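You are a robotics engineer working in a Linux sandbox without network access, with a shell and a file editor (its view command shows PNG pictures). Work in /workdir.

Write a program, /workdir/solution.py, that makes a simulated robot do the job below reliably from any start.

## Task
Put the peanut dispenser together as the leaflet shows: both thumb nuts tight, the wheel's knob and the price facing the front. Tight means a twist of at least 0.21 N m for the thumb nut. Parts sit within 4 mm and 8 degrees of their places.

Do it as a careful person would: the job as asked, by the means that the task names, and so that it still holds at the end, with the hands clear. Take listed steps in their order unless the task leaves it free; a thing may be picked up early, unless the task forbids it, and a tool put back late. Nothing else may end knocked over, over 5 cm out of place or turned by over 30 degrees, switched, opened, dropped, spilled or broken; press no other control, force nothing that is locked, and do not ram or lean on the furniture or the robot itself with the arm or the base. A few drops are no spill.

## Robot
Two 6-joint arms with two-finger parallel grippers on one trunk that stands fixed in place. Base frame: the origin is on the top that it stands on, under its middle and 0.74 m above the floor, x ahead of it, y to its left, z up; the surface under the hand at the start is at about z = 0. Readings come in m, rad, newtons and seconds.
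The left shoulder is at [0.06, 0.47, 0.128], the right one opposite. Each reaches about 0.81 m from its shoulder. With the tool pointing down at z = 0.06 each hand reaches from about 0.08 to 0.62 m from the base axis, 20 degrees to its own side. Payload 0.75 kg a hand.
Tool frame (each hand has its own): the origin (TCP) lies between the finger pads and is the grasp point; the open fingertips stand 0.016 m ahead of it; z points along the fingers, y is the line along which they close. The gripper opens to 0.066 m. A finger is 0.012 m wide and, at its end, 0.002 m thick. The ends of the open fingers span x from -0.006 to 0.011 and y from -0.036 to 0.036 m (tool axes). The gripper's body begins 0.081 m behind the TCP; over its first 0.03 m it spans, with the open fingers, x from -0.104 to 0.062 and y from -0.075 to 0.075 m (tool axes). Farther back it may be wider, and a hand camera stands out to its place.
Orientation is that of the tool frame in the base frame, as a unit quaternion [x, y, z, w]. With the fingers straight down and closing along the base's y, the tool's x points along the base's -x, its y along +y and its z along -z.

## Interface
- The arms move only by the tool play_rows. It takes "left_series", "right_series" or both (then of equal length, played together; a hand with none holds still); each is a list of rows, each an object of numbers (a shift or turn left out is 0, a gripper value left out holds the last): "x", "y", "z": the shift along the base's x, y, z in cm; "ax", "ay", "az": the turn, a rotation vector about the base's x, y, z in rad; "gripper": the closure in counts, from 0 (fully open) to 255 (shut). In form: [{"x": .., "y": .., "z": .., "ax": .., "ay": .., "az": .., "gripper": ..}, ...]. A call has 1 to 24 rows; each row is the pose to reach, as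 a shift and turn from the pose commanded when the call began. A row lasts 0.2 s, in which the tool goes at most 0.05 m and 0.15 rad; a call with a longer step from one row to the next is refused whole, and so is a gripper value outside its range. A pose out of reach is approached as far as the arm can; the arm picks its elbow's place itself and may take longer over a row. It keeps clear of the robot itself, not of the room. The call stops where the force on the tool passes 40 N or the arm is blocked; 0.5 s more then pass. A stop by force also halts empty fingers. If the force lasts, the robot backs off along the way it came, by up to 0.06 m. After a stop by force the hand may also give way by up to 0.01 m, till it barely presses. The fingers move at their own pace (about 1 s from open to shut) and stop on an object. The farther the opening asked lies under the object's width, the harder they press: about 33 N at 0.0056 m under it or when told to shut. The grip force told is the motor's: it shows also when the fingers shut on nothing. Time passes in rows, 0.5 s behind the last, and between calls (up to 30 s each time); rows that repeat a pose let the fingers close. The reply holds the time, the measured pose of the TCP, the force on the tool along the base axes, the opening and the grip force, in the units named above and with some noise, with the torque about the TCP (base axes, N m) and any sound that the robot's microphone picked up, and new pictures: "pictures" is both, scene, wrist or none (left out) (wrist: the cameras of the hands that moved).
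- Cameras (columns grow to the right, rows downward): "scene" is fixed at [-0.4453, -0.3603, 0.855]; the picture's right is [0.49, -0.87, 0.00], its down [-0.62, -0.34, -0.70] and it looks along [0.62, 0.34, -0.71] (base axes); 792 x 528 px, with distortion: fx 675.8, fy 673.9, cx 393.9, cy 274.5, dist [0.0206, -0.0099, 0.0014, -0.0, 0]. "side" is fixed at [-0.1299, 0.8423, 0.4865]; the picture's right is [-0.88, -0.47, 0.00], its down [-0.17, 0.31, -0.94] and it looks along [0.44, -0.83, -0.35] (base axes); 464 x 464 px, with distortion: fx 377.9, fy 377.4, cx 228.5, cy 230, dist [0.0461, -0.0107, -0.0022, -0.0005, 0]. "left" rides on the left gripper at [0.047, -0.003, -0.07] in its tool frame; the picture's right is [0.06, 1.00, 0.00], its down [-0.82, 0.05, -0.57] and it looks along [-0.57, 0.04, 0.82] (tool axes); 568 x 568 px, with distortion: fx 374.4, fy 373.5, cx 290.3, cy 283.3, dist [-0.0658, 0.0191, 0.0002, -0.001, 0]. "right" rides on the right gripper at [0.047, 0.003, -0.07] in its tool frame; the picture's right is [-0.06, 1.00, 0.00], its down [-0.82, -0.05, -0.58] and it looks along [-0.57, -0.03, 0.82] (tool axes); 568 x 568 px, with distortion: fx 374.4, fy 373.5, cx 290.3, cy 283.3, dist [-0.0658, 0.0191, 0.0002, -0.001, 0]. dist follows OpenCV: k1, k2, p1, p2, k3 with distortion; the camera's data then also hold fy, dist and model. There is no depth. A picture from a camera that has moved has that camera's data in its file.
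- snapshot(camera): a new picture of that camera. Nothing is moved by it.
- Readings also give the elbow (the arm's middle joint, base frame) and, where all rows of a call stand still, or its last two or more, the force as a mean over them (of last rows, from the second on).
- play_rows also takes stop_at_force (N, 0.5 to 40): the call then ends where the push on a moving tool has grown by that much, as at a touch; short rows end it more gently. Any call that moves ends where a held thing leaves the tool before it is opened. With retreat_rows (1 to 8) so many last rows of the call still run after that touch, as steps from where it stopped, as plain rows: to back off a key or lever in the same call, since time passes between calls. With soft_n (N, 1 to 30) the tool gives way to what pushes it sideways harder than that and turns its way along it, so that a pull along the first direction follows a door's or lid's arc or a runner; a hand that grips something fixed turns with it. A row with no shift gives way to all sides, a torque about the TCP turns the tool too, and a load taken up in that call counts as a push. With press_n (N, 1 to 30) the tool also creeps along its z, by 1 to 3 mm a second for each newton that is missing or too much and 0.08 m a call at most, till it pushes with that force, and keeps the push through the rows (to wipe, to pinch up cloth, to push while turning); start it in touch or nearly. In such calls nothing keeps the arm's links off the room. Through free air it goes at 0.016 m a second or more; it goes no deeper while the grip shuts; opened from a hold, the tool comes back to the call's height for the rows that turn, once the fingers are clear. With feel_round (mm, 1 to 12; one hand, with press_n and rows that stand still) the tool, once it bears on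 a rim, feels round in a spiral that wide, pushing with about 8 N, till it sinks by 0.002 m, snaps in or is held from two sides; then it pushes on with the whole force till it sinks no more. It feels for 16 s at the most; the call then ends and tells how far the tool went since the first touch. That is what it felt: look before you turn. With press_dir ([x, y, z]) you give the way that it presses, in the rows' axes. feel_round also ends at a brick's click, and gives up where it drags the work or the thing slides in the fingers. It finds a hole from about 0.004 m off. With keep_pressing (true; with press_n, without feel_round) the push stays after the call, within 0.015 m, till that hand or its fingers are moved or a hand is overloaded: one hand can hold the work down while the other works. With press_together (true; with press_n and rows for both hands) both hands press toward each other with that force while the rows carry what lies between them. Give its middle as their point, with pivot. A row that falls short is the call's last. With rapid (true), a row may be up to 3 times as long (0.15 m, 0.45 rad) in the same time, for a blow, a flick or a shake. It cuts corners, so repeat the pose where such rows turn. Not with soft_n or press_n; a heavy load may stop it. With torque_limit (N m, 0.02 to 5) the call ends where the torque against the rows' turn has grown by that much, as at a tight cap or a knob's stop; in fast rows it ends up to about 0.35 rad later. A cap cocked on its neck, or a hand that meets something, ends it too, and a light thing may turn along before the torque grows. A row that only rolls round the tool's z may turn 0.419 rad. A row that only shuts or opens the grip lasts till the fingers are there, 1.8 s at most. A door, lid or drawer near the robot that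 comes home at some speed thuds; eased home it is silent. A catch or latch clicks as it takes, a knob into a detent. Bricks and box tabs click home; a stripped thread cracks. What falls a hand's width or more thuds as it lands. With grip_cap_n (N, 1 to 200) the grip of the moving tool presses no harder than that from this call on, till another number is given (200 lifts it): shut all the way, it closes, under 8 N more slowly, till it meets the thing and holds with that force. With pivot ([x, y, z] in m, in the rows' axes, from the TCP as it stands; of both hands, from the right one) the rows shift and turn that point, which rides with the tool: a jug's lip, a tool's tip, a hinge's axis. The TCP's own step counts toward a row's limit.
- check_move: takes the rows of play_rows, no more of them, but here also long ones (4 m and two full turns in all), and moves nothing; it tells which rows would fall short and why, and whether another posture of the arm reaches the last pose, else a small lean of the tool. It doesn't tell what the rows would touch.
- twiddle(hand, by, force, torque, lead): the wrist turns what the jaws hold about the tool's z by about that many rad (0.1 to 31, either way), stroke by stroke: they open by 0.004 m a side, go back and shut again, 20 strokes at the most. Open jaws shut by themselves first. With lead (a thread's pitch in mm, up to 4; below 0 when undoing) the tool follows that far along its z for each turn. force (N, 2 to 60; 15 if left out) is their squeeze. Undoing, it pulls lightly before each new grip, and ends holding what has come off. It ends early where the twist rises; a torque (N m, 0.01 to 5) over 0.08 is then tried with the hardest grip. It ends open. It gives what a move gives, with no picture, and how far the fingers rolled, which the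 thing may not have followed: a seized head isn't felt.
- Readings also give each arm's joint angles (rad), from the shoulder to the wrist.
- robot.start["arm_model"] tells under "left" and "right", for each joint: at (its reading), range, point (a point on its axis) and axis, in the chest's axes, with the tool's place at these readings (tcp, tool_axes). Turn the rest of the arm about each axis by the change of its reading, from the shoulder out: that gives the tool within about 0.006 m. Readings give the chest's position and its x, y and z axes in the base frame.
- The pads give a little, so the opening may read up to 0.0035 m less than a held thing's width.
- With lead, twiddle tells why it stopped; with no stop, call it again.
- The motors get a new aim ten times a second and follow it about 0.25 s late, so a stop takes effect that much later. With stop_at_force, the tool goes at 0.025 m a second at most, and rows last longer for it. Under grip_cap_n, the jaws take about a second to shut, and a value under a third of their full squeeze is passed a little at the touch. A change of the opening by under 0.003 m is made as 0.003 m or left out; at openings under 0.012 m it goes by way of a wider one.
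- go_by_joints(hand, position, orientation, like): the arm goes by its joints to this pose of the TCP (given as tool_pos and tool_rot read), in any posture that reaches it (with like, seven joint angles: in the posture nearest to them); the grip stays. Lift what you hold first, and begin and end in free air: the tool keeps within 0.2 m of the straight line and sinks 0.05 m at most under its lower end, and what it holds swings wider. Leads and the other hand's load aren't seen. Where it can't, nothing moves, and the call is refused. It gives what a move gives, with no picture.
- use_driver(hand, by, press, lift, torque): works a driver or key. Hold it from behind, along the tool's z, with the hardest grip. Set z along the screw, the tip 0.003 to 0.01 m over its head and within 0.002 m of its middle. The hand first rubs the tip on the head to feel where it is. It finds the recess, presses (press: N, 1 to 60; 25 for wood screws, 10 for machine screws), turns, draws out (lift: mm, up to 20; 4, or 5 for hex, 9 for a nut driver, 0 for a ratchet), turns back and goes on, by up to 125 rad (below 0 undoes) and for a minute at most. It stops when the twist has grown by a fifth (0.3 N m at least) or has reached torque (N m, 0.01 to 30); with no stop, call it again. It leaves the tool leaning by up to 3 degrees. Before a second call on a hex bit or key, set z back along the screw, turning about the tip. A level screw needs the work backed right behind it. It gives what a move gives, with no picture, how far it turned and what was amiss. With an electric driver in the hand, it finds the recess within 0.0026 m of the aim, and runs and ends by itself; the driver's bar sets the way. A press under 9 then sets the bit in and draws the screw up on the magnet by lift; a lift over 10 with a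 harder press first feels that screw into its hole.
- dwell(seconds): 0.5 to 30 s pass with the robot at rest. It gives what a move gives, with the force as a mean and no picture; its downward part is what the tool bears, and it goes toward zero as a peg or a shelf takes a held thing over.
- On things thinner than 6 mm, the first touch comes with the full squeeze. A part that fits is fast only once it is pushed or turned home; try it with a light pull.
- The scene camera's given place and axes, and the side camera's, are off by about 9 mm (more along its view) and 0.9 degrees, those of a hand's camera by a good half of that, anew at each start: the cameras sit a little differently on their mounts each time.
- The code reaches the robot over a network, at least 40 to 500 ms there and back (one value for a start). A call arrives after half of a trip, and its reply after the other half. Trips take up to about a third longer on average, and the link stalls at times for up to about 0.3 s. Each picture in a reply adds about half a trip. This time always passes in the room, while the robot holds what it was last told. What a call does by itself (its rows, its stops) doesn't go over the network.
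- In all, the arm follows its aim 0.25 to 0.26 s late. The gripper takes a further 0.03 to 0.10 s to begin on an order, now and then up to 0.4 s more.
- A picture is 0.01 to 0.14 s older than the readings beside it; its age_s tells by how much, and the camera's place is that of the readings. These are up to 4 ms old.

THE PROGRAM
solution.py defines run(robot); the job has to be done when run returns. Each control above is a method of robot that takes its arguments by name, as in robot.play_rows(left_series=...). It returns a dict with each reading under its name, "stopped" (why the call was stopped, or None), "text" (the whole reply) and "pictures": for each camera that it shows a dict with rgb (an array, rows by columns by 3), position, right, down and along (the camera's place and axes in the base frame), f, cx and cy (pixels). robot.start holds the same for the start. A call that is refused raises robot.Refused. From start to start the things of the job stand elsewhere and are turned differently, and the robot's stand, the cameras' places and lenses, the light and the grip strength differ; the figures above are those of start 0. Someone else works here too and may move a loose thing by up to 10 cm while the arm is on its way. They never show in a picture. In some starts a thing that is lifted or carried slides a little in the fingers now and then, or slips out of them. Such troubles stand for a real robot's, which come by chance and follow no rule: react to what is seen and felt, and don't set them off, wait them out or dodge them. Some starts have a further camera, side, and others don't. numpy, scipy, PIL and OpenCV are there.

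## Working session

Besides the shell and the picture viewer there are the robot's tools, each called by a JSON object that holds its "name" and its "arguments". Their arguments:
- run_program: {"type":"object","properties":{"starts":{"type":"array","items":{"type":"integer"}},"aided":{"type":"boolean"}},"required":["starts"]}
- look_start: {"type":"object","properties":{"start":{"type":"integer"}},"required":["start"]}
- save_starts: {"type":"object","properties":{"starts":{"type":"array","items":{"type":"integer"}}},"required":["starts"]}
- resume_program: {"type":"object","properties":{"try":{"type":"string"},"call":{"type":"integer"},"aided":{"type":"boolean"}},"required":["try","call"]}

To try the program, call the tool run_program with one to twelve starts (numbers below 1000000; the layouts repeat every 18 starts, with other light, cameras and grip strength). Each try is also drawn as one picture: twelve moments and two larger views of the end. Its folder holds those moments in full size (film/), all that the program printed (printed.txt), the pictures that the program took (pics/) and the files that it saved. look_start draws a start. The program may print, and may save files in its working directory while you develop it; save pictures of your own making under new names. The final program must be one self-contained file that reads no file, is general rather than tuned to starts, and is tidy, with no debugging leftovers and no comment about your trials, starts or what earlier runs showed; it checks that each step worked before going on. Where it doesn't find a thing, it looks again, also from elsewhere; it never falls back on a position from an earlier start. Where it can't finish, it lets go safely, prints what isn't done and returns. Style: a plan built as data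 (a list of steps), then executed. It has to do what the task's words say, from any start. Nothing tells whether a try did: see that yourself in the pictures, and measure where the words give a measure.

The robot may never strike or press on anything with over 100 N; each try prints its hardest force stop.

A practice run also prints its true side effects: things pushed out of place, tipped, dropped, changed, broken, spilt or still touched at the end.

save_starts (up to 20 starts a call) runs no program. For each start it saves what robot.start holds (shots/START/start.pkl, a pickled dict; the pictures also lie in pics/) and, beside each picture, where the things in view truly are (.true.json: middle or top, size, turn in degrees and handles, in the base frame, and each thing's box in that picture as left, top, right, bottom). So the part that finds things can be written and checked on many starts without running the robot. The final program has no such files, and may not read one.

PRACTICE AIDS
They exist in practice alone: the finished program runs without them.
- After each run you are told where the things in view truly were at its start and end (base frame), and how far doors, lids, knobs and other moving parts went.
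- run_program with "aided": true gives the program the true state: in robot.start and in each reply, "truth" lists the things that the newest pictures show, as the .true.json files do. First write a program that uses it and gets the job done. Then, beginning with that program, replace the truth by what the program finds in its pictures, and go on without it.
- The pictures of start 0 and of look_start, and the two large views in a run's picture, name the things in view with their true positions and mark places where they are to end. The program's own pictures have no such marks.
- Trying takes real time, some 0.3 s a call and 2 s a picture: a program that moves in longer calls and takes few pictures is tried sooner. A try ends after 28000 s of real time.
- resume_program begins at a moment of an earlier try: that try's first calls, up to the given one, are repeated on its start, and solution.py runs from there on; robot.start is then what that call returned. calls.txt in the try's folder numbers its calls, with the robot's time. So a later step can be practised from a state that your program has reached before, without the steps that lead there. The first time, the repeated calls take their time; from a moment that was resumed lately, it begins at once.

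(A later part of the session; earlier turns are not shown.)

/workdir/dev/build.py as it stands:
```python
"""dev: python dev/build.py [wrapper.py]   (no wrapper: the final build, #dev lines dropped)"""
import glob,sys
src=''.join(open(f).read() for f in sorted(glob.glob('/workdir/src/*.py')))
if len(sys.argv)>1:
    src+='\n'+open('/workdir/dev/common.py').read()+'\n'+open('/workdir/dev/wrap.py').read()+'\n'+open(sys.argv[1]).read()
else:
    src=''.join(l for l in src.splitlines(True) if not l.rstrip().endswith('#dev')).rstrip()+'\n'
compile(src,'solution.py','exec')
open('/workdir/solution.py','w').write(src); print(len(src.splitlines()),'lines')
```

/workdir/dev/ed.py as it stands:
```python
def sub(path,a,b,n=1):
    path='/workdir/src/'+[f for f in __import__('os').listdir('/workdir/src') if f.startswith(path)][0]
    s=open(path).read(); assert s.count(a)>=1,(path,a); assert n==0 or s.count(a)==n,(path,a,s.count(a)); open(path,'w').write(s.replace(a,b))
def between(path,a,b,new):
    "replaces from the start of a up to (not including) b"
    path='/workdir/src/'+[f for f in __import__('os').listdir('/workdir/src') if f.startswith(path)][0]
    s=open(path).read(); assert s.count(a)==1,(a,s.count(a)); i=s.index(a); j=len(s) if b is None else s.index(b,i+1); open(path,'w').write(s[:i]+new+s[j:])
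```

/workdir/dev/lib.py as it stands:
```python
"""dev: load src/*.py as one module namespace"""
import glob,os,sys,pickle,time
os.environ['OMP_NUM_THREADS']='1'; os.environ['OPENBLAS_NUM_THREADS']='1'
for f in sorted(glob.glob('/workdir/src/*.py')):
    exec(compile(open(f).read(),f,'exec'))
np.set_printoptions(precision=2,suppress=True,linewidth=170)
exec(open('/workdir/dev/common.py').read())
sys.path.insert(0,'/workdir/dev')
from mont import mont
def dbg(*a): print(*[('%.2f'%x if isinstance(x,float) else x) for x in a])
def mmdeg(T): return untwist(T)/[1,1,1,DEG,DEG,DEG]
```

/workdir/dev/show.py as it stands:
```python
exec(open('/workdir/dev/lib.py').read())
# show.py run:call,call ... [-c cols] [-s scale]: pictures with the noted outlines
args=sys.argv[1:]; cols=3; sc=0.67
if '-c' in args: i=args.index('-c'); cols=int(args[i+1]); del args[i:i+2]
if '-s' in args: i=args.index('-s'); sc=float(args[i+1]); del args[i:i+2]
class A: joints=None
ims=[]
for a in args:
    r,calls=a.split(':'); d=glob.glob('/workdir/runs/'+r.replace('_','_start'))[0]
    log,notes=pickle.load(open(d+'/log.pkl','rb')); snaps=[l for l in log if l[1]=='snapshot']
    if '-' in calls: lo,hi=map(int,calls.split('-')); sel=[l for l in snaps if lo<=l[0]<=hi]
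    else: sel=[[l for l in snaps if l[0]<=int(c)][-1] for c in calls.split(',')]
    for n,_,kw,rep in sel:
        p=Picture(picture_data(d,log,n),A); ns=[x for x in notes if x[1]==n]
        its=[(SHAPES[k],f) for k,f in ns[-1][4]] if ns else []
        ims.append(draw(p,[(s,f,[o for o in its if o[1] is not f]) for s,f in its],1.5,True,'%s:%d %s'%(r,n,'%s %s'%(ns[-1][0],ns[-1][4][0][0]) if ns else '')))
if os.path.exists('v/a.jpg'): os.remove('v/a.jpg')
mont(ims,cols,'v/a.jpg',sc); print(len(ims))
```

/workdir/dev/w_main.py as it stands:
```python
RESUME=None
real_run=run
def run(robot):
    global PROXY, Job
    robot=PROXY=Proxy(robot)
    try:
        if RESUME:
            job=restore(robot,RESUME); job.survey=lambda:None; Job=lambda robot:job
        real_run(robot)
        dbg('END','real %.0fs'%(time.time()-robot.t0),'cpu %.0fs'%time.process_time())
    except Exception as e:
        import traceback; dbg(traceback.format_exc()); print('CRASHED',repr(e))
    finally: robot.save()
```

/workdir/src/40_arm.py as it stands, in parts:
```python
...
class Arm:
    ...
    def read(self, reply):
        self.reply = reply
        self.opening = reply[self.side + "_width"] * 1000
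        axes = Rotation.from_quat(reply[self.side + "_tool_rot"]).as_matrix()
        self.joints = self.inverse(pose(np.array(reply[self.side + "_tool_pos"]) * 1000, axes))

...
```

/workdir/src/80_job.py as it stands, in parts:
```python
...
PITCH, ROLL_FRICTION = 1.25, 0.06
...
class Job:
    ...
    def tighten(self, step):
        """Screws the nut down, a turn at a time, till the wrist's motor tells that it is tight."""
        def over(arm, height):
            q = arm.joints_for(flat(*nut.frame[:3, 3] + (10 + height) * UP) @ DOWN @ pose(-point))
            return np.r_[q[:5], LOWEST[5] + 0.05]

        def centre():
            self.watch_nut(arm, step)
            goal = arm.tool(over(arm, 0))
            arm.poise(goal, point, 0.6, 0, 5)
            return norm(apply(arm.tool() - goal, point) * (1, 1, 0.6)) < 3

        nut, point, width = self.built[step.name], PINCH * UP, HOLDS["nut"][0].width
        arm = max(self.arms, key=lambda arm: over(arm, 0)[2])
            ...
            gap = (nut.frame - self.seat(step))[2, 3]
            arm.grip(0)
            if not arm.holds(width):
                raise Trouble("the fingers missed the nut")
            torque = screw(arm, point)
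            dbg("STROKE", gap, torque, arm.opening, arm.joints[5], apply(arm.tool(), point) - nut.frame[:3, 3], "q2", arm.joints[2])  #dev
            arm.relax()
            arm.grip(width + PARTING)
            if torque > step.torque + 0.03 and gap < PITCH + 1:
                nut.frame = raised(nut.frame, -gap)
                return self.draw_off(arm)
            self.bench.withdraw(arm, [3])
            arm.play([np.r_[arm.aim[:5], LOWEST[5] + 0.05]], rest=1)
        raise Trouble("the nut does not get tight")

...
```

```bash
cd /workdir && for d in runs/0{29,30}_start*; do grep -a -A1 "twists" $d/dbg.txt | grep -a -v "^--" | paste - - | sed -E 's/ +/ /g; s/\[[0-9]+ [0-9]+s\] //g' | awk -v d=${d:5} '{print d,$0}' | cut -c1-175; done; grep -a -h gripped runs/030_start95/dbg.txt | head -3
```

```text
029_start73 twists [0. 0.2 0.31 0.37]	STROKE 1.03 0.34 27.00 1.97 [ 3.35 0.85 10.03] q2 1.05
029_start73 twists [0. 0.15 0.29 0.36 0.46]	STROKE 0.41 0.41 27.30 2.02 [-0.59 1.58 7.39] q2 1.37
029_start74 twists [0. 0.29 0.45]	STROKE 1.09 0.37 26.90 -2.71 [0.5 0.45 7.96] q2 1.03
029_start74 twists [0. 0.38 0.48]	STROKE -0.14 0.43 26.90 -2.87 [1.1 1.31 8.47] q2 1.71
029_start75 twists [0. 0.14 0.29 0.39]	STROKE 1.31 0.34 26.90 2.46 [ 0.06 -0.22 8.14] q2 1.11
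029_start75 twists [0. 0.18 0.32 0.33 0.45]	STROKE 1.19 0.39 27.10 1.98 [-0.98 1.74 8.38] q2 1.73
029_start76 twists [0. 0.16 0.25 0.38 0.43]	STROKE 1.43 0.41 27.00 2.33 [-0.36 1.11 6.7 ] q2 1.07
029_start76 twists [0. 0.24 0.42 0.37]	STROKE 0.91 0.40 27.30 2.14 [-1.68 2.63 10.18] q2 1.72
029_start77 twists [0. 0.14 0.22 0.24 0.24 0.28 0.32 0.31 0.05 0.17 0.16]	STROKE 1.09 0.32 27.20 2.70 [ 5.2 -2.42 7.7 ] q2 1.08
029_start77 twists [0. 0.12 0.24 0.34 0.31 0.32 0.19 0.26 0.26 0.26 0.15]	STROKE 0.58 0.33 28.60 2.05 [-1.23 2.71 8.59] q2 1.39
029_start78 twists [0. 0.15 0.25 0.32 0.43]	STROKE 1.33 0.38 27.00 2.16 [-1.16 1.01 10.86] q2 1.06
029_start78 twists [0. 0.17 0.32 0.39]	STROKE 1.11 0.35 27.00 2.00 [-1.65 1.41 8.12] q2 1.71
029_start79 twists [0. 0.24 0.32 0.32 0.4 ]	STROKE 0.95 0.36 26.90 2.57 [ 1.27 -0.26 7.48] q2 1.04
029_start79 twists [0. 0.24 0.43]	STROKE 0.67 0.33 26.90 1.95 [-0.89 1.54 10.11] q2 1.38
029_start80 twists [0. 0.07 0.19 0.34 0.43]	STROKE 0.87 0.39 27.10 1.90 [1.4 0.81 6.73] q2 1.22
029_start80 twists [0. 0.05 0.17 0.26 0.4 ]	STROKE 0.70 0.33 27.00 2.00 [-0.41 0.69 6.93] q2 1.51
029_start81 twists [ 0. 0.28 0.29 0.31 0.31 0.32 0.3 0.03 -0.04 0.02 0.07]	STROKE 0.01 0.32 27.00 -2.39 [-1.22 -5.5 14.5 ] q2 1.10
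029_start81 twists [0. 0.14 0.25 0.37 0.39]	STROKE 0.67 0.38 27.00 1.93 [ 1.1 -0.1 9.69] q2 1.38
029_start82 twists [0. 0.17 0.27 0.36 0.45]	STROKE 1.24 0.41 27.00 2.32 [ 1.28 -0.05 10.59] q2 1.12
029_start82 twists [0. 0.18 0.33 0.41]	STROKE 0.76 0.37 27.00 1.91 [-1.15 1.09 10.56] q2 1.37
029_start83 twists [0. 0.32 0.43]	STROKE 0.39 0.38 27.10 -2.82 [ 0.7 0.56 10.46] q2 0.83
029_start83 twists [0. 0.15 0.29 0.38]	STROKE 1.22 0.33 26.90 1.78 [0.86 0.03 7.28] q2 1.56
029_start84 twists [0. 0.17 0.29 0.27 0.29 0.28 0.26 0.26 0.21 0.22 0.23]	STROKE 1.06 0.29 28.60 2.34 [-1.64 3.14 13.99] q2 1.07
029_start84 twists [ 0. 0.18 0.24 0.21 0.21 0.28 0.23 0.1 -0.01 -0.04 0.06]	STROKE 1.49 0.26 24.70 2.29 [-1.93 8.32 11.29] q2 1.71
030_start85 twists [0. 0.29 0.42]	STROKE 0.04 0.35 27.00 -2.76 [ 0.32 0.01 10. ] q2 1.57
030_start85 twists [0. 0.2 0.25 0.33 0.34]	STROKE 1.43 0.34 27.00 2.58 [ 0.03 -0.05 6.79] q2 0.82
030_start86 twists [0. 0.12 0.27 0.39]	STROKE 1.51 0.33 26.90 2.25 [ 0.18 -0.09 8.28] q2 1.05
030_start86 twists [0. 0.15 0.26 0.34 0.42]	STROKE 1.02 0.38 27.20 2.00 [-0.97 1.37 7.91] q2 1.71
030_start87 twists [0. 0.27 0.42]	STROKE -0.04 0.34 27.00 -2.83 [ 0.61 -2. 8.91] q2 1.08
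030_start87 twists [0. 0.07 0.21 0.35 0.41]	STROKE 0.48 0.38 27.00 2.40 [ 0.11 -0.26 9.27] q2 1.43
030_start88 twists [0. 0.34 0.44]	STROKE 0.25 0.39 27.30 -2.71 [0.17 0.48 8.25] q2 1.12
030_start88 twists [0. 0.15 0.29 0.32 0.39]	STROKE 1.24 0.35 27.00 1.98 [-0.07 0.08 8.09] q2 1.75
030_start89 twists [0. 0.03 0.28 0.36 0.42]	STROKE 1.30 0.39 27.00 1.75 [-0.44 0.19 9.32] q2 1.04
030_start89 twists [0. 0.13 0.28 0.34 0.4 ]	STROKE 1.18 0.37 27.30 2.07 [-0.63 1.36 8.6 ] q2 1.71
030_start90 twists [0. 0.31 0.41]	STROKE 0.90 0.36 28.10 -2.69 [ 0.24 0.26 12.67] q2 1.09
030_start90 twists [ 0. 0.11 -0.05 0. -0.03 0.04 0.1 0.11 0.18 0.25 0.25]	STROKE 0.90 0.25 26.80 2.55 [ 0.23 1.86 10.64] q2 1.73
030_start91 twists [0. 0.18 0.29 0.35 0.34]	STROKE 1.18 0.34 27.10 2.27 [2.99 0.28 7.51] q2 1.07
030_start91 twists [0. 0.15 0.23 0.34 0.36]	STROKE 0.58 0.35 27.00 2.21 [0.06 0.58 9.61] q2 1.37
030_start92 twists [0. 0.16 0.27 0.31 0.33 0.34]	STROKE 1.99 0.34 27.40 2.39 [-1.14 2.81 11.93] q2 1.02
030_start92 twists [0. 0.25 0.28 0.32 0.37]	STROKE 1.10 0.34 27.00 2.57 [-0.1 0.69 7.73] q2 1.70
030_start94 twists [0. 0.1 0.2 0.34 0.36]	STROKE 1.52 0.35 27.20 2.05 [-1.4 1.12 7.95] q2 1.06
030_start94 twists [0. 0.16 0.26 0.3 0.43]	STROKE 1.45 0.36 27.20 2.46 [-0.35 1.8 7.72] q2 1.72
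030_start95 twists [ 0. 0. 0.01 -0.04 0. -0.02 0.07 0.02 0.07 0.1 0.16]	STROKE 1.14 0.13 27.00 2.25 [-0.1 0.29 5.3 ] q2 1.08
030_start95 twists [ 0. -0.04 0.04 -0.04 -0.04 0.01 0.03 0.07 0.07 0.12 0.17]	STROKE 0.31 0.15 27.00 -2.50 [-0.16 -2.27 13.49] q2 1.08
030_start95 twists [ 0. 0.22 0.26 0.18 0.21 0.17 0.17 -0.01 -0.03 -0.05 -0.01]	STROKE 0.28 0.24 27.40 -2.51 [-0.46 -1.79 10.47] q2 1.06
030_start95 twists [0. 0.25 0.32 0.38]	STROKE 1.11 0.35 27.00 1.98 [-0.95 1.42 8.48] q2 1.38
030_start96 twists [0. 0.19 0.25 0.26 0.31 0.25 0.24 0.26 0.25 0.1 0.08]	STROKE 1.65 0.29 26.80 2.43 [-1.85 6. 9.25] q2 1.05
030_start96 twists [0. 0.2 0.29 0.2 0.23 0.23 0.27 0.27 0.14 0.18 0.11]	STROKE 1.00 0.27 27.00 2.56 [-1.04 6.34 8.47] q2 1.71
[59 138s] gripped 56.90 28.00 [-0.05 -0.    0.09  0.   -0.01 -0.  ]
[91 196s] gripped 57.20 27.60 [ 0.17 -0.   -1.33  0.    0.01  0.  ]
[131 266s] gripped 42.50 28.30 [-0.51 -0.   -0.6  -0.   -0.    0.  ]
```

```bash
cd /workdir; python dev/show.py 030_95:388-467 -c 4 -s 0.5
```

```text
3
```

```bash
cd /workdir && cat > /tmp/e.py <<'E'
exec(open('dev/ed.py').read())
sub('80','''        """Screws the nut down, a turn at a time, till the wrist's motor tells that it is tight."""
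''','''        """Screws the nut down, a turn at a time, till the wrist's motor tells that it is tight.

        The twist has to pass the mark by a good margin, which shrinks if the fingers keep slipping short of it.
        """
''')
sub('80','''        centre()
        for _ in range(24):
''','''        centre()
        twists = []
        for _ in range(28):
''')
sub('80','''            if torque > step.torque + 0.03 and gap < PITCH + 1:
''','''            twists += [torque] if torque and gap < PITCH + 1 else []
            if twists and max(twists) > step.torque + max(0.03, 0.11 - 0.015 * len(twists)):
''')
E
python /tmp/e.py && sed -n '/def tighten/,/def watch_nut/p' src/80_job.py
```

```text
    def tighten(self, step):
        """Screws the nut down, a turn at a time, till the wrist's motor tells that it is tight.

        The twist has to pass the mark by a good margin, which shrinks if the fingers keep slipping short of it.
        """
        def over(arm, height):
            q = arm.joints_for(flat(*nut.frame[:3, 3] + (10 + height) * UP) @ DOWN @ pose(-point))
            return np.r_[q[:5], LOWEST[5] + 0.05]

        def centre():
            self.watch_nut(arm, step)
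            goal = arm.tool(over(arm, 0))
            arm.poise(goal, point, 0.6, 0, 5)
            return norm(apply(arm.tool() - goal, point) * (1, 1, 0.6)) < 3

        nut, point, width = self.built[step.name], PINCH * UP, HOLDS["nut"][0].width
        arm = max(self.arms, key=lambda arm: over(arm, 0)[2])
        self.bench.travel(arm, over(arm, 30))
        arm.grip(width + PARTING)
        centre()
        twists = []
        for _ in range(28):
            if not centre():
                dbg("OFF CENTRE")  #dev
                continue
            gap = (nut.frame - self.seat(step))[2, 3]
            arm.grip(0)
            if not arm.holds(width):
                raise Trouble("the fingers missed the nut")
            torque = screw(arm, point)
            dbg("STROKE", gap, torque, arm.opening, arm.joints[5], apply(arm.tool(), point) - nut.frame[:3, 3], "q2", arm.joints[2])  #dev
            arm.relax()
            arm.grip(width + PARTING)
            twists += [torque] if torque and gap < PITCH + 1 else []
            if twists and max(twists) > step.torque + max(0.03, 0.11 - 0.015 * len(twists)):
                nut.frame = raised(nut.frame, -gap)
                return self.draw_off(arm)
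            self.bench.withdraw(arm, [3])
            arm.play([np.r_[arm.aim[:5], LOWEST[5] + 0.05]], rest=1)
        raise Trouble("the nut does not get tight")

    def watch_nut(self, arm, step):
```

```bash
cd /workdir && cp -r src backup/src_031 && python dev/build.py dev/w_main.py && python -c "import ast;ast.parse(open('solution.py').read())"
```

```text
2177 lines
```

{"name": "run_program", "arguments": {"starts": [97,98,99,100,101,102,103,104,105,106,107,108]}}

```text
start 97: the program ran to its end; ended at 1501 s after 940 calls; force stops 0; side effects: none; picture: runs/031_start97/film.png
truly, at the start (base frame, m): catch dish middle [0.133, 0.092, 0.009], turned -10.0 degrees; measuring cup middle [0.224, -0.201, 0.02], turned -163.0 degrees; dispenser bridge middle [0.33, 0.195, 0.022], turned -93.0 degrees; price plate middle [0.4, 0.192, 0.03], turned -93.0 degrees; dispenser spout middle [0.198, -0.28, 0.021], turned 98.0 degrees; wheel housing middle [0.472, -0.418, 0.025], turned -84.0 degrees; paddle wheel middle [0.382, -0.188, 0.017], turned -75.0 degrees; clear hopper middle [0.491, -0.159, 0.054], turned -106.0 degrees; hopper lid middle [0.37, -0.328, 0.017], turned 70.0 degrees; thumb nut middle [0.18, 0.004, 0.008], turned -20.0 degrees; thumb nut middle [0.201, -0.092, 0.008], turned -107.0 degrees; dispenser foot middle [0.33, -0.03, 0.054], turned -90.0 degrees; drying board middle [0.352, 0.194, 0.009], turned -93.0 degrees; dispenser leaflet middle [0.571, 0.193, 0.133], turned -85.0 degrees; peanut case middle [0.605, -0.36, 0.065], turned -95.0 degrees
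truly, at the end (base frame, m): catch dish middle [0.34, -0.029, 0.023], turned -90.0 degrees; measuring cup middle [0.341, -0.027, 0.038], turned 98.0 degrees; dispenser bridge middle [0.339, -0.03, 0.092], turned -90.0 degrees; price plate middle [0.276, 0.031, 0.038], turned -90.0 degrees; dispenser spout middle [0.34, -0.03, 0.091], turned 0.0 degrees; wheel housing middle [0.34, -0.029, 0.129], turned -90.0 degrees; paddle wheel middle [0.333, -0.029, 0.138], turned -91.0 degrees; clear hopper middle [0.34, -0.029, 0.2], turned -90.0 degrees; hopper lid middle [0.339, -0.029, 0.263], turned -90.0 degrees; thumb nut middle [0.339, 0.04, 0.103], turned -9.0 degrees; thumb nut middle [0.34, -0.1, 0.103], turned 130.0 degrees; drying board middle [0.352, 0.194, 0.009], turned -93.0 degrees; peanut case middle [0.605, -0.36, 0.065], turned -95.0 degrees
The dispenser is put together.

start 98: the program ran to its end; ended at 1454 s after 879 calls; force stops 0; side effects: none; picture: runs/031_start98/film.png
truly, at the start (base frame, m): catch dish middle [0.117, 0.192, 0.009], turned 79.0 degrees; measuring cup middle [0.358, 0.137, 0.02], turned 169.0 degrees; dispenser bridge middle [0.218, 0.198, 0.022], turned -90.0 degrees; price plate middle [0.288, 0.198, 0.03], turned -90.0 degrees; dispenser spout middle [0.42, -0.029, 0.021], turned 127.0 degrees; wheel housing middle [0.141, -0.224, 0.025], turned 49.0 degrees; paddle wheel middle [0.283, -0.18, 0.017], turned -85.0 degrees; clear hopper middle [0.394, -0.258, 0.054], turned -98.0 degrees; hopper lid middle [0.271, -0.412, 0.017], turned -158.0 degrees; thumb nut middle [0.109, 0.001, 0.008], turned -108.0 degrees; thumb nut middle [0.166, -0.122, 0.008], turned -165.0 degrees; dispenser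 foot middle [0.28, -0.03, 0.054], turned -90.0 degrees; drying board middle [0.241, 0.198, 0.009], turned -90.0 degrees; peanut case middle [0.555, -0.36, 0.065], turned -95.0 degrees; dispenser leaflet middle [0.579, 0.24, 0.133], turned -91.0 degrees
truly, at the end (base frame, m): catch dish middle [0.291, -0.031, 0.023], turned 90.0 degrees; measuring cup middle [0.291, -0.032, 0.038], turned -158.0 degrees; dispenser bridge middle [0.29, -0.03, 0.092], turned -90.0 degrees; price plate middle [0.226, 0.032, 0.038], turned -90.0 degrees; dispenser spout middle [0.29, -0.03, 0.091], turned -180.0 degrees; wheel housing middle [0.29, -0.029, 0.129], turned 90.0 degrees; paddle wheel middle [0.282, -0.029, 0.138], turned -90.0 degrees; clear hopper middle [0.29, -0.029, 0.2], turned -90.0 degrees; hopper lid middle [0.289, -0.028, 0.263], turned 90.0 degrees; thumb nut middle [0.29, 0.04, 0.103], turned -63.0 degrees; thumb nut middle [0.29, -0.1, 0.103], turned 56.0 degrees; peanut case middle [0.555, -0.36, 0.065], turned -95.0 degrees; drying board middle [0.24, 0.198, 0.009], turned -90.0 degrees; dispenser leaflet middle [0.579, 0.24, 0.133], turned -91.0 degrees
The dispenser is put together.

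start 99: the program ran to its end; ended at 3084 s after 2375 calls; force stops 0; side effects: none; picture: runs/031_start99/film.png
truly, at the start (base frame, m): catch dish middle [0.125, 0.131, 0.009], turned 166.0 degrees; measuring cup middle [0.235, 0.13, 0.02], turned 118.0 degrees; dispenser bridge middle [0.411, 0.249, 0.022], turned -88.0 degrees; price plate middle [0.481, 0.251, 0.03], turned -88.0 degrees; dispenser spout middle [0.205, -0.26, 0.021], turned -170.0 degrees; wheel housing middle [0.476, -0.019, 0.025], turned -18.0 degrees; paddle wheel middle [0.334, -0.205, 0.017], turned -100.0 degrees; clear hopper middle [0.457, -0.307, 0.054], turned -110.0 degrees; hopper lid middle [0.21, -0.38, 0.017], turned -152.0 degrees; thumb nut middle [0.318, 0.142, 0.008], turned -159.0 degrees; thumb nut middle [0.19, 0.011, 0.008], turned 17.0 degrees; dispenser foot middle [0.33, -0.03, 0.054], turned -90.0 degrees; drying board middle [0.433, 0.25, 0.009], turned -88.0 degrees; dispenser leaflet middle [0.663, 0.257, 0.133], turned -87.0 degrees; peanut case middle [0.605, -0.36, 0.065], turned -95.0 degrees
truly, at the end (base frame, m): catch dish middle [0.337, -0.028, 0.023], turned 92.0 degrees; measuring cup middle [0.338, -0.026, 0.038], turned 153.0 degrees; dispenser bridge middle [0.337, -0.028, 0.092], turned -88.0 degrees; price plate middle [0.481, 0.251, 0.03], turned -88.0 degrees; dispenser spout middle [0.205, -0.26, 0.021], turned -170.0 degrees; wheel housing middle [0.476, -0.019, 0.025], turned -18.0 degrees; paddle wheel middle [0.334, -0.205, 0.017], turned -100.0 degrees; clear hopper middle [0.457, -0.307, 0.054], turned -110.0 degrees; hopper lid middle [0.21, -0.38, 0.017], turned -152.0 degrees; thumb nut middle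 [0.335, 0.043, 0.103], turned -112.0 degrees; thumb nut middle [0.073, -0.004, 0.014], turned 35.0 degrees; drying board middle [0.433, 0.25, 0.009], turned -88.0 degrees; peanut case middle [0.605, -0.36, 0.065], turned -95.0 degrees
While trying to tighten the left thumb nut: the left arm stopped: stopped in row 7 (left hand): the held thing left the tool; the commanded pose is now the measured one.
While trying to tighten the left thumb nut: the nut does not get tight.
While trying to tighten the left thumb nut: the nut does not get tight.
While trying to tighten the left thumb nut: the nut does not get tight.
While trying to tighten the right thumb nut: no hand can get at the nut.
While trying to tighten the right thumb nut: no hand can get at the nut.
While trying to tighten the right thumb nut: no hand can get at the nut.
While trying to tighten the right thumb nut: no hand can get at the nut.
While trying to tighten the right thumb nut: no hand can get at the nut.
While trying to tighten the right thumb nut: no hand can get at the nut.
Giving up: no hand can get at the nut.
Not done: tighten the right thumb nut.
Not done: hang the spout in the bridge.
Not done: set the housing in the spout.
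Not done: lay the wheel in the notches, knob to the front.
Not done: set the hopper in the housing.
Not done: put the lid on the hopper.
Not done: stand the price plate in its slot, price to the front.

start 100: the program ran to its end; ended at 2249 s after 1062 calls; force stops 0; side effects: none; picture: runs/031_start100/film.png
truly, at the start (base frame, m): catch dish middle [0.149, 0.176, 0.009], turned 69.0 degrees; measuring cup middle [0.489, -0.054, 0.02], turned -59.0 degrees; dispenser bridge middle [0.32, 0.195, 0.022], turned -90.0 degrees; price plate middle [0.39, 0.195, 0.03], turned -90.0 degrees; dispenser spout middle [0.488, -0.144, 0.021], turned 135.0 degrees; wheel housing middle [0.193, -0.318, 0.025], turned 135.0 degrees; paddle wheel middle [0.218, -0.187, 0.017], turned -128.0 degrees; clear hopper middle [0.41, -0.33, 0.054], turned 96.0 degrees; hopper lid middle [0.308, -0.348, 0.017], turned -88.0 degrees; thumb nut middle [0.193, -0.008, 0.008], turned 19.0 degrees; thumb nut middle [0.208, -0.083, 0.008], turned 67.0 degrees; drying board middle [0.343, 0.195, 0.009], turned -90.0 degrees; dispenser foot middle [0.33, -0.03, 0.054], turned -90.0 degrees; dispenser leaflet middle [0.539, 0.226, 0.133], turned -93.0 degrees; peanut case middle [0.605, -0.36, 0.065], turned -95.0 degrees
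truly, at the end (base frame, m): catch dish middle [0.34, -0.029, 0.023], turned -90.0 degrees; measuring cup middle [0.341, -0.028, 0.038], turned -30.0 degrees; dispenser bridge middle [0.341, -0.031, 0.092], turned -90.0 degrees; price plate middle [0.276, 0.032, 0.038], turned -90.0 degrees; dispenser spout middle [0.34, -0.031, 0.091], turned -180.0 degrees; wheel housing middle [0.34, -0.031, 0.129], turned -89.0 degrees; paddle wheel middle [0.332, -0.031, 0.138], turned -89.0 degrees; clear hopper middle [0.34, -0.031, 0.2], turned -89.0 degrees; hopper lid middle [0.34, -0.031, 0.263], turned 91.0 degrees; thumb nut middle [0.34, 0.04, 0.103], turned 24.0 degrees; thumb nut middle [0.34, -0.1, 0.103], turned -34.0 degrees; drying board middle [0.343, 0.195, 0.009], turned -90.0 degrees; dispenser leaflet middle [0.539, 0.226, 0.133], turned -93.0 degrees; peanut case middle [0.605, -0.36, 0.065], turned -95.0 degrees
While trying to set the hopper in the housing: not in its seat: the hopper.
While trying to set the hopper in the housing: nothing bears the hopper where its seat should be.
The dispenser is put together.

start 101: the program ran to its end; ended at 1949 s after 960 calls; force stops 0; side effects: none; picture: runs/031_start101/film.png
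truly, at the start (base frame, m): catch dish middle [0.181, 0.202, 0.009], turned -45.0 degrees; measuring cup middle [0.455, 0.133, 0.02], turned -84.0 degrees; dispenser bridge middle [0.324, 0.168, 0.022], turned -90.0 degrees; price plate middle [0.394, 0.168, 0.03], turned -90.0 degrees; dispenser spout middle [0.544, -0.247, 0.021], turned -95.0 degrees; wheel housing middle [0.202, -0.27, 0.025], turned 159.0 degrees; paddle wheel middle [0.372, -0.234, 0.017], turned -88.0 degrees; clear hopper middle [0.439, -0.489, 0.054], turned -59.0 degrees; hopper lid middle [0.304, -0.447, 0.017], turned -104.0 degrees; thumb nut middle [0.142, -0.063, 0.008], turned 70.0 degrees; thumb nut middle [0.168, -0.115, 0.008], turned -177.0 degrees; drying board middle [0.347, 0.168, 0.009], turned -90.0 degrees; dispenser foot middle [0.33, -0.08, 0.054], turned -90.0 degrees; dispenser leaflet middle [0.617, 0.175, 0.133], turned -90.0 degrees; peanut case middle [0.605, -0.41, 0.065], turned -95.0 degrees
truly, at the end (base frame, m): catch dish middle [0.341, -0.08, 0.023], turned 90.0 degrees; measuring cup middle [0.34, -0.08, 0.038], turned 147.0 degrees; dispenser bridge middle [0.341, -0.079, 0.092], turned -90.0 degrees; price plate middle [0.276, -0.018, 0.038], turned -90.0 degrees; dispenser spout middle [0.341, -0.079, 0.091], turned 90.0 degrees; wheel housing middle [0.34, -0.078, 0.129], turned -90.0 degrees; paddle wheel middle [0.333, -0.079, 0.138], turned -90.0 degrees; clear hopper middle [0.341, -0.078, 0.2], turned 90.0 degrees; hopper lid middle [0.34, -0.078, 0.263], turned 90.0 degrees; thumb nut middle [0.34, -0.15, 0.103], turned -33.0 degrees; thumb nut middle [0.34, -0.01, 0.103], turned -7.0 degrees; peanut case middle [0.605, -0.41, 0.065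], turned -95.0 degrees; drying board middle [0.345, 0.168, 0.009], turned -90.0 degrees
While trying to stand the cup in the dish: the cup is not where it was.
The dispenser is put together.

start 102: the program ran to its end; ended at 1784 s after 871 calls; force stops 0; side effects: none; picture: runs/031_start102/film.png
truly, at the start (base frame, m): catch dish middle [0.119, 0.094, 0.009], turned -100.0 degrees; measuring cup middle [0.195, 0.056, 0.02], turned -2.0 degrees; dispenser bridge middle [0.229, 0.201, 0.022], turned -84.0 degrees; price plate middle [0.298, 0.209, 0.03], turned -84.0 degrees; dispenser spout middle [0.401, -0.156, 0.021], turned -84.0 degrees; wheel housing middle [0.026, -0.294, 0.025], turned -28.0 degrees; paddle wheel middle [0.282, -0.271, 0.017], turned -92.0 degrees; clear hopper middle [0.406, -0.243, 0.054], turned 168.0 degrees; hopper lid middle [0.165, -0.261, 0.017], turned 109.0 degrees; thumb nut middle [0.129, -0.058, 0.008], turned 36.0 degrees; thumb nut middle [0.157, -0.144, 0.008], turned -160.0 degrees; dispenser foot middle [0.28, -0.08, 0.054], turned -90.0 degrees; dispenser leaflet middle [0.551, 0.19, 0.133], turned -76.0 degrees; drying board middle [0.251, 0.204, 0.009], turned -84.0 degrees; peanut case middle [0.555, -0.41, 0.065], turned -95.0 degrees
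truly, at the end (base frame, m): catch dish middle [0.291, -0.079, 0.023], turned -90.0 degrees; measuring cup middle [0.291, -0.079, 0.038], turned 87.0 degrees; dispenser bridge middle [0.291, -0.079, 0.092], turned 90.0 degrees; price plate middle [0.226, -0.018, 0.038], turned -90.0 degrees; dispenser spout middle [0.291, -0.079, 0.091], turned 90.0 degrees; wheel housing middle [0.291, -0.079, 0.129], turned 89.0 degrees; paddle wheel middle [0.284, -0.078, 0.138], turned -91.0 degrees; clear hopper middle [0.291, -0.079, 0.2], turned -90.0 degrees; hopper lid middle [0.291, -0.078, 0.263], turned -90.0 degrees; thumb nut middle [0.29, -0.15, 0.103], turned -96.0 degrees; thumb nut middle [0.29, -0.01, 0.103], turned 3.0 degrees; peanut case middle [0.555, -0.41, 0.065], turned -95.0 degrees; drying board middle [0.249, 0.204, 0.009], turned -83.0 degrees
The dispenser is put together.

start 103: the program ran to its end; ended at 1916 s after 1140 calls; force stops 0; side effects: none; picture: runs/031_start103/film.png
truly, at the start (base frame, m): catch dish middle [0.24, 0.3, 0.009], turned -135.0 degrees; measuring cup middle [0.132, 0.101, 0.02], turned -96.0 degrees; dispenser bridge middle [0.424, 0.333, 0.022], turned -92.0 degrees; price plate middle [0.494, 0.33, 0.03], turned -92.0 degrees; dispenser spout middle [0.265, -0.121, 0.021], turned -100.0 degrees; wheel housing middle [0.152, -0.294, 0.025], turned 3.0 degrees; paddle wheel middle [0.414, -0.101, 0.017], turned -58.0 degrees; clear hopper middle [0.438, -0.267, 0.054], turned -48.0 degrees; hopper lid middle [0.32, -0.346, 0.017], turned -80.0 degrees; thumb nut middle [0.202, 0.091, 0.008], turned -70.0 degrees; thumb nut middle [0.173, 0.001, 0.008], turned -1.0 degrees; dispenser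 foot middle [0.33, 0.07, 0.054], turned -90.0 degrees; drying board middle [0.447, 0.332, 0.009], turned -92.0 degrees; peanut case middle [0.605, -0.26, 0.065], turned -95.0 degrees; dispenser leaflet middle [0.664, 0.39, 0.133], turned -85.0 degrees
truly, at the end (base frame, m): catch dish middle [0.341, 0.069, 0.023], turned -90.0 degrees; measuring cup middle [0.341, 0.069, 0.038], turned -38.0 degrees; dispenser bridge middle [0.34, 0.069, 0.092], turned -90.0 degrees; price plate middle [0.276, 0.132, 0.038], turned -90.0 degrees; dispenser spout middle [0.34, 0.069, 0.091], turned 90.0 degrees; wheel housing middle [0.34, 0.069, 0.129], turned 90.0 degrees; paddle wheel middle [0.332, 0.069, 0.138], turned -90.0 degrees; clear hopper middle [0.34, 0.069, 0.2], turned 90.0 degrees; hopper lid middle [0.34, 0.069, 0.263], turned 90.0 degrees; thumb nut middle [0.34, 0.14, 0.103], turned -164.0 degrees; thumb nut middle [0.34, 0.0, 0.103], turned 13.0 degrees; drying board middle [0.446, 0.332, 0.009], turned -92.0 degrees
While trying to set the dish between the foot's brackets: the dish is not where it was.
The dispenser is put together.

start 104: the program ran to its end; ended at 1838 s after 952 calls; force stops 0; side effects: none; picture: runs/031_start104/film.png
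truly, at the start (base frame, m): catch dish middle [0.154, 0.18, 0.009], turned 49.0 degrees; measuring cup middle [0.104, 0.016, 0.02], turned -97.0 degrees; dispenser bridge middle [0.296, 0.16, 0.022], turned -85.0 degrees; price plate middle [0.365, 0.166, 0.03], turned -85.0 degrees; dispenser spout middle [0.01, -0.132, 0.021], turned 104.0 degrees; wheel housing middle [-0.015, -0.331, 0.025], turned 143.0 degrees; paddle wheel middle [0.301, -0.239, 0.017], turned -70.0 degrees; clear hopper middle [0.242, -0.343, 0.054], turned 167.0 degrees; hopper lid middle [0.317, -0.473, 0.017], turned 50.0 degrees; thumb nut middle [0.151, -0.086, 0.008], turned -10.0 degrees; thumb nut middle [0.16, -0.165, 0.008], turned 20.0 degrees; dispenser foot middle [0.28, -0.08, 0.054], turned -90.0 degrees; drying board middle [0.318, 0.162, 0.009], turned -85.0 degrees; peanut case middle [0.555, -0.41, 0.065], turned -95.0 degrees; dispenser leaflet middle [0.539, 0.256, 0.133], turned -87.0 degrees
truly, at the end (base frame, m): catch dish middle [0.29, -0.08, 0.023], turned 90.0 degrees; measuring cup middle [0.292, -0.079, 0.038], turned -149.0 degrees; dispenser bridge middle [0.291, -0.081, 0.092], turned -90.0 degrees; price plate middle [0.226, -0.018, 0.038], turned -90.0 degrees; dispenser spout middle [0.291, -0.08, 0.091], turned 0.0 degrees; wheel housing middle [0.291, -0.08, 0.129], turned -90.0 degrees; paddle wheel middle [0.284, -0.08, 0.138], turned -90.0 degrees; clear hopper middle [0.291, -0.08, 0.2], turned 90.0 degrees; hopper lid middle [0.291, -0.08, 0.263], turned -90.0 degrees; thumb nut middle [0.29, -0.15, 0.103], turned -116.0 degrees; thumb nut middle [0.29, -0.01, 0.103], turned -180.0 degrees; peanut case middle [0.555, -0.41, 0.065], turned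 -95.0 degrees; dispenser leaflet middle [0.539, 0.256, 0.133], turned -87.0 degrees; drying board middle [0.317, 0.162, 0.009], turned -85.0 degrees
The dispenser is put together.

start 105: the program ran to its end; ended at 1786 s after 998 calls; force stops 0; side effects: none; picture: runs/031_start105/film.png
truly, at the start (base frame, m): catch dish middle [0.131, 0.113, 0.009], turned 166.0 degrees; measuring cup middle [0.455, -0.119, 0.02], turned -162.0 degrees; dispenser bridge middle [0.309, 0.198, 0.022], turned -80.0 degrees; price plate middle [0.378, 0.209, 0.03], turned -80.0 degrees; dispenser spout middle [0.163, -0.122, 0.021], turned -78.0 degrees; wheel housing middle [0.063, -0.286, 0.025], turned 63.0 degrees; paddle wheel middle [0.288, -0.229, 0.017], turned 124.0 degrees; clear hopper middle [0.436, -0.246, 0.054], turned -133.0 degrees; hopper lid middle [0.319, -0.459, 0.017], turned -92.0 degrees; thumb nut middle [0.2, -0.002, 0.008], turned -99.0 degrees; thumb nut middle [0.149, -0.027, 0.008], turned 15.0 degrees; dispenser foot middle [0.33, -0.03, 0.054], turned -90.0 degrees; drying board middle [0.331, 0.201, 0.009], turned -80.0 degrees; dispenser leaflet middle [0.611, 0.237, 0.133], turned -93.0 degrees; peanut case middle [0.605, -0.36, 0.065], turned -95.0 degrees
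truly, at the end (base frame, m): catch dish middle [0.339, -0.029, 0.023], turned -89.0 degrees; measuring cup middle [0.339, -0.029, 0.038], turned -165.0 degrees; dispenser bridge middle [0.339, -0.03, 0.092], turned -90.0 degrees; price plate middle [0.274, 0.032, 0.038], turned -89.0 degrees; dispenser spout middle [0.339, -0.029, 0.091], turned 91.0 degrees; wheel housing middle [0.339, -0.029, 0.129], turned 91.0 degrees; paddle wheel middle [0.331, -0.029, 0.138], turned -89.0 degrees; clear hopper middle [0.339, -0.029, 0.2], turned -89.0 degrees; hopper lid middle [0.339, -0.029, 0.263], turned 91.0 degrees; thumb nut middle [0.338, 0.041, 0.103], turned -113.0 degrees; thumb nut middle [0.339, -0.099, 0.103], turned -157.0 degrees; drying board middle [0.33, 0.201, 0.009], turned -80.0 degrees; peanut case middle [0.605, -0.36, 0.065], turned -95.0 degrees
The dispenser is put together.

start 106: the program ran to its end; ended at 1755 s after 804 calls; force stops 0; side effects: none; picture: runs/031_start106/film.png
truly, at the start (base frame, m): catch dish middle [0.098, 0.092, 0.009], turned 171.0 degrees; measuring cup middle [0.151, -0.298, 0.02], turned 48.0 degrees; dispenser bridge middle [0.278, 0.2, 0.022], turned -61.0 degrees; price plate middle [0.339, 0.234, 0.03], turned -61.0 degrees; dispenser spout middle [0.436, -0.191, 0.021], turned -26.0 degrees; wheel housing middle [0.207, -0.377, 0.025], turned 86.0 degrees; paddle wheel middle [0.141, -0.191, 0.017], turned -75.0 degrees; clear hopper middle [0.388, -0.35, 0.054], turned -100.0 degrees; hopper lid middle [0.363, -0.519, 0.017], turned -74.0 degrees; thumb nut middle [0.135, 0.002, 0.008], turned -100.0 degrees; thumb nut middle [0.124, -0.116, 0.008], turned 90.0 degrees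; dispenser foot middle [0.28, -0.08, 0.054], turned -90.0 degrees; drying board middle [0.297, 0.211, 0.009], turned -61.0 degrees; dispenser leaflet middle [0.56, 0.186, 0.133], turned -102.0 degrees; peanut case middle [0.555, -0.41, 0.065], turned -95.0 degrees
truly, at the end (base frame, m): catch dish middle [0.291, -0.079, 0.023], turned 90.0 degrees; measuring cup middle [0.29, -0.079, 0.038], turned -101.0 degrees; dispenser bridge middle [0.289, -0.081, 0.092], turned 90.0 degrees; price plate middle [0.226, -0.019, 0.038], turned -90.0 degrees; dispenser spout middle [0.289, -0.08, 0.091], turned -180.0 degrees; wheel housing middle [0.289, -0.08, 0.129], turned -89.0 degrees; paddle wheel middle [0.281, -0.079, 0.138], turned -89.0 degrees; clear hopper middle [0.289, -0.08, 0.2], turned 90.0 degrees; hopper lid middle [0.289, -0.08, 0.263], turned -90.0 degrees; thumb nut middle [0.29, -0.15, 0.103], turned 155.0 degrees; thumb nut middle [0.29, -0.01, 0.103], turned -86.0 degrees; peanut case middle [0.555, -0.41, 0.065], turned -95.0 degrees; drying board middle [0.297, 0.211, 0.009], turned -61.0 degrees
The dispenser is put together.

start 107: the program ran to its end; ended at 1653 s after 927 calls; force stops 0; side effects: none; picture: runs/031_start107/film.png
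truly, at the start (base frame, m): catch dish middle [0.073, 0.206, 0.009], turned 136.0 degrees; measuring cup middle [0.144, -0.004, 0.02], turned -89.0 degrees; dispenser bridge middle [0.245, 0.19, 0.022], turned -104.0 degrees; price plate middle [0.313, 0.173, 0.03], turned -104.0 degrees; dispenser spout middle [0.115, -0.313, 0.021], turned -24.0 degrees; wheel housing middle [0.305, -0.34, 0.025], turned -101.0 degrees; paddle wheel middle [0.268, -0.229, 0.017], turned -91.0 degrees; clear hopper middle [0.413, -0.316, 0.054], turned -100.0 degrees; hopper lid middle [0.24, -0.497, 0.017], turned 3.0 degrees; thumb nut middle [0.138, -0.079, 0.008], turned 25.0 degrees; thumb nut middle [0.115, -0.136, 0.008], turned 13.0 degrees; drying board middle [0.267, 0.185, 0.009], turned -104.0 degrees; peanut case middle [0.555, -0.41, 0.065], turned -95.0 degrees; dispenser leaflet middle [0.6, 0.171, 0.133], turned -88.0 degrees; dispenser foot middle [0.28, -0.08, 0.054], turned -90.0 degrees
truly, at the end (base frame, m): catch dish middle [0.291, -0.079, 0.023], turned 90.0 degrees; measuring cup middle [0.29, -0.079, 0.038], turned -31.0 degrees; dispenser bridge middle [0.291, -0.081, 0.092], turned -90.0 degrees; price plate middle [0.226, -0.018, 0.038], turned -90.0 degrees; dispenser spout middle [0.291, -0.08, 0.091], turned -180.0 degrees; wheel housing middle [0.291, -0.08, 0.129], turned -90.0 degrees; paddle wheel middle [0.283, -0.08, 0.138], turned -90.0 degrees; clear hopper middle [0.291, -0.081, 0.2], turned -90.0 degrees; hopper lid middle [0.291, -0.081, 0.263], turned 90.0 degrees; thumb nut middle [0.29, -0.15, 0.103], turned -78.0 degrees; thumb nut middle [0.29, -0.01, 0.103], turned -161.0 degrees; peanut case middle [0.555, -0.41, 0.065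], turned -95.0 degrees; drying board middle [0.264, 0.186, 0.009], turned -105.0 degrees
While trying to put the lid on the hopper: the lid is not where it was.
The dispenser is put together.

start 108: the program ran to its end; ended at 1542 s after 912 calls; force stops 0; side effects: none; picture: runs/031_start108/film.png
truly, at the start (base frame, m): catch dish middle [0.112, 0.116, 0.009], turned -136.0 degrees; measuring cup middle [0.151, -0.255, 0.02], turned 17.0 degrees; dispenser bridge middle [0.286, 0.174, 0.022], turned -92.0 degrees; price plate middle [0.356, 0.171, 0.03], turned -92.0 degrees; dispenser spout middle [0.509, -0.112, 0.021], turned 99.0 degrees; wheel housing middle [0.038, -0.282, 0.025], turned -108.0 degrees; paddle wheel middle [0.297, -0.225, 0.017], turned 101.0 degrees; clear hopper middle [0.386, -0.381, 0.054], turned 68.0 degrees; hopper lid middle [0.213, -0.414, 0.017], turned -53.0 degrees; thumb nut middle [0.119, -0.015, 0.008], turned 30.0 degrees; thumb nut middle [0.138, -0.18, 0.008], turned 104.0 degrees; dispenser foot middle [0.28, -0.08, 0.054], turned -90.0 degrees; peanut case middle [0.555, -0.41, 0.065], turned -95.0 degrees; drying board middle [0.308, 0.173, 0.009], turned -92.0 degrees; dispenser leaflet middle [0.553, 0.233, 0.133], turned -109.0 degrees
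truly, at the end (base frame, m): catch dish middle [0.289, -0.081, 0.023], turned -90.0 degrees; measuring cup middle [0.289, -0.081, 0.038], turned -44.0 degrees; dispenser bridge middle [0.29, -0.081, 0.092], turned -91.0 degrees; price plate middle [0.226, -0.018, 0.038], turned -90.0 degrees; dispenser spout middle [0.29, -0.081, 0.091], turned 179.0 degrees; wheel housing middle [0.29, -0.081, 0.129], turned -91.0 degrees; paddle wheel middle [0.283, -0.081, 0.138], turned -91.0 degrees; clear hopper middle [0.291, -0.081, 0.2], turned -91.0 degrees; hopper lid middle [0.291, -0.08, 0.263], turned 89.0 degrees; thumb nut middle [0.288, -0.151, 0.103], turned -107.0 degrees; thumb nut middle [0.29, -0.011, 0.103], turned -65.0 degrees; peanut case middle [0.555, -0.41, 0.065], turned -95.0 degrees; dispenser leaflet middle [0.553, 0.233, 0.133], turned -109.0 degrees; drying board middle [0.308, 0.173, 0.009], turned -92.0 degrees
The dispenser is put together.
```

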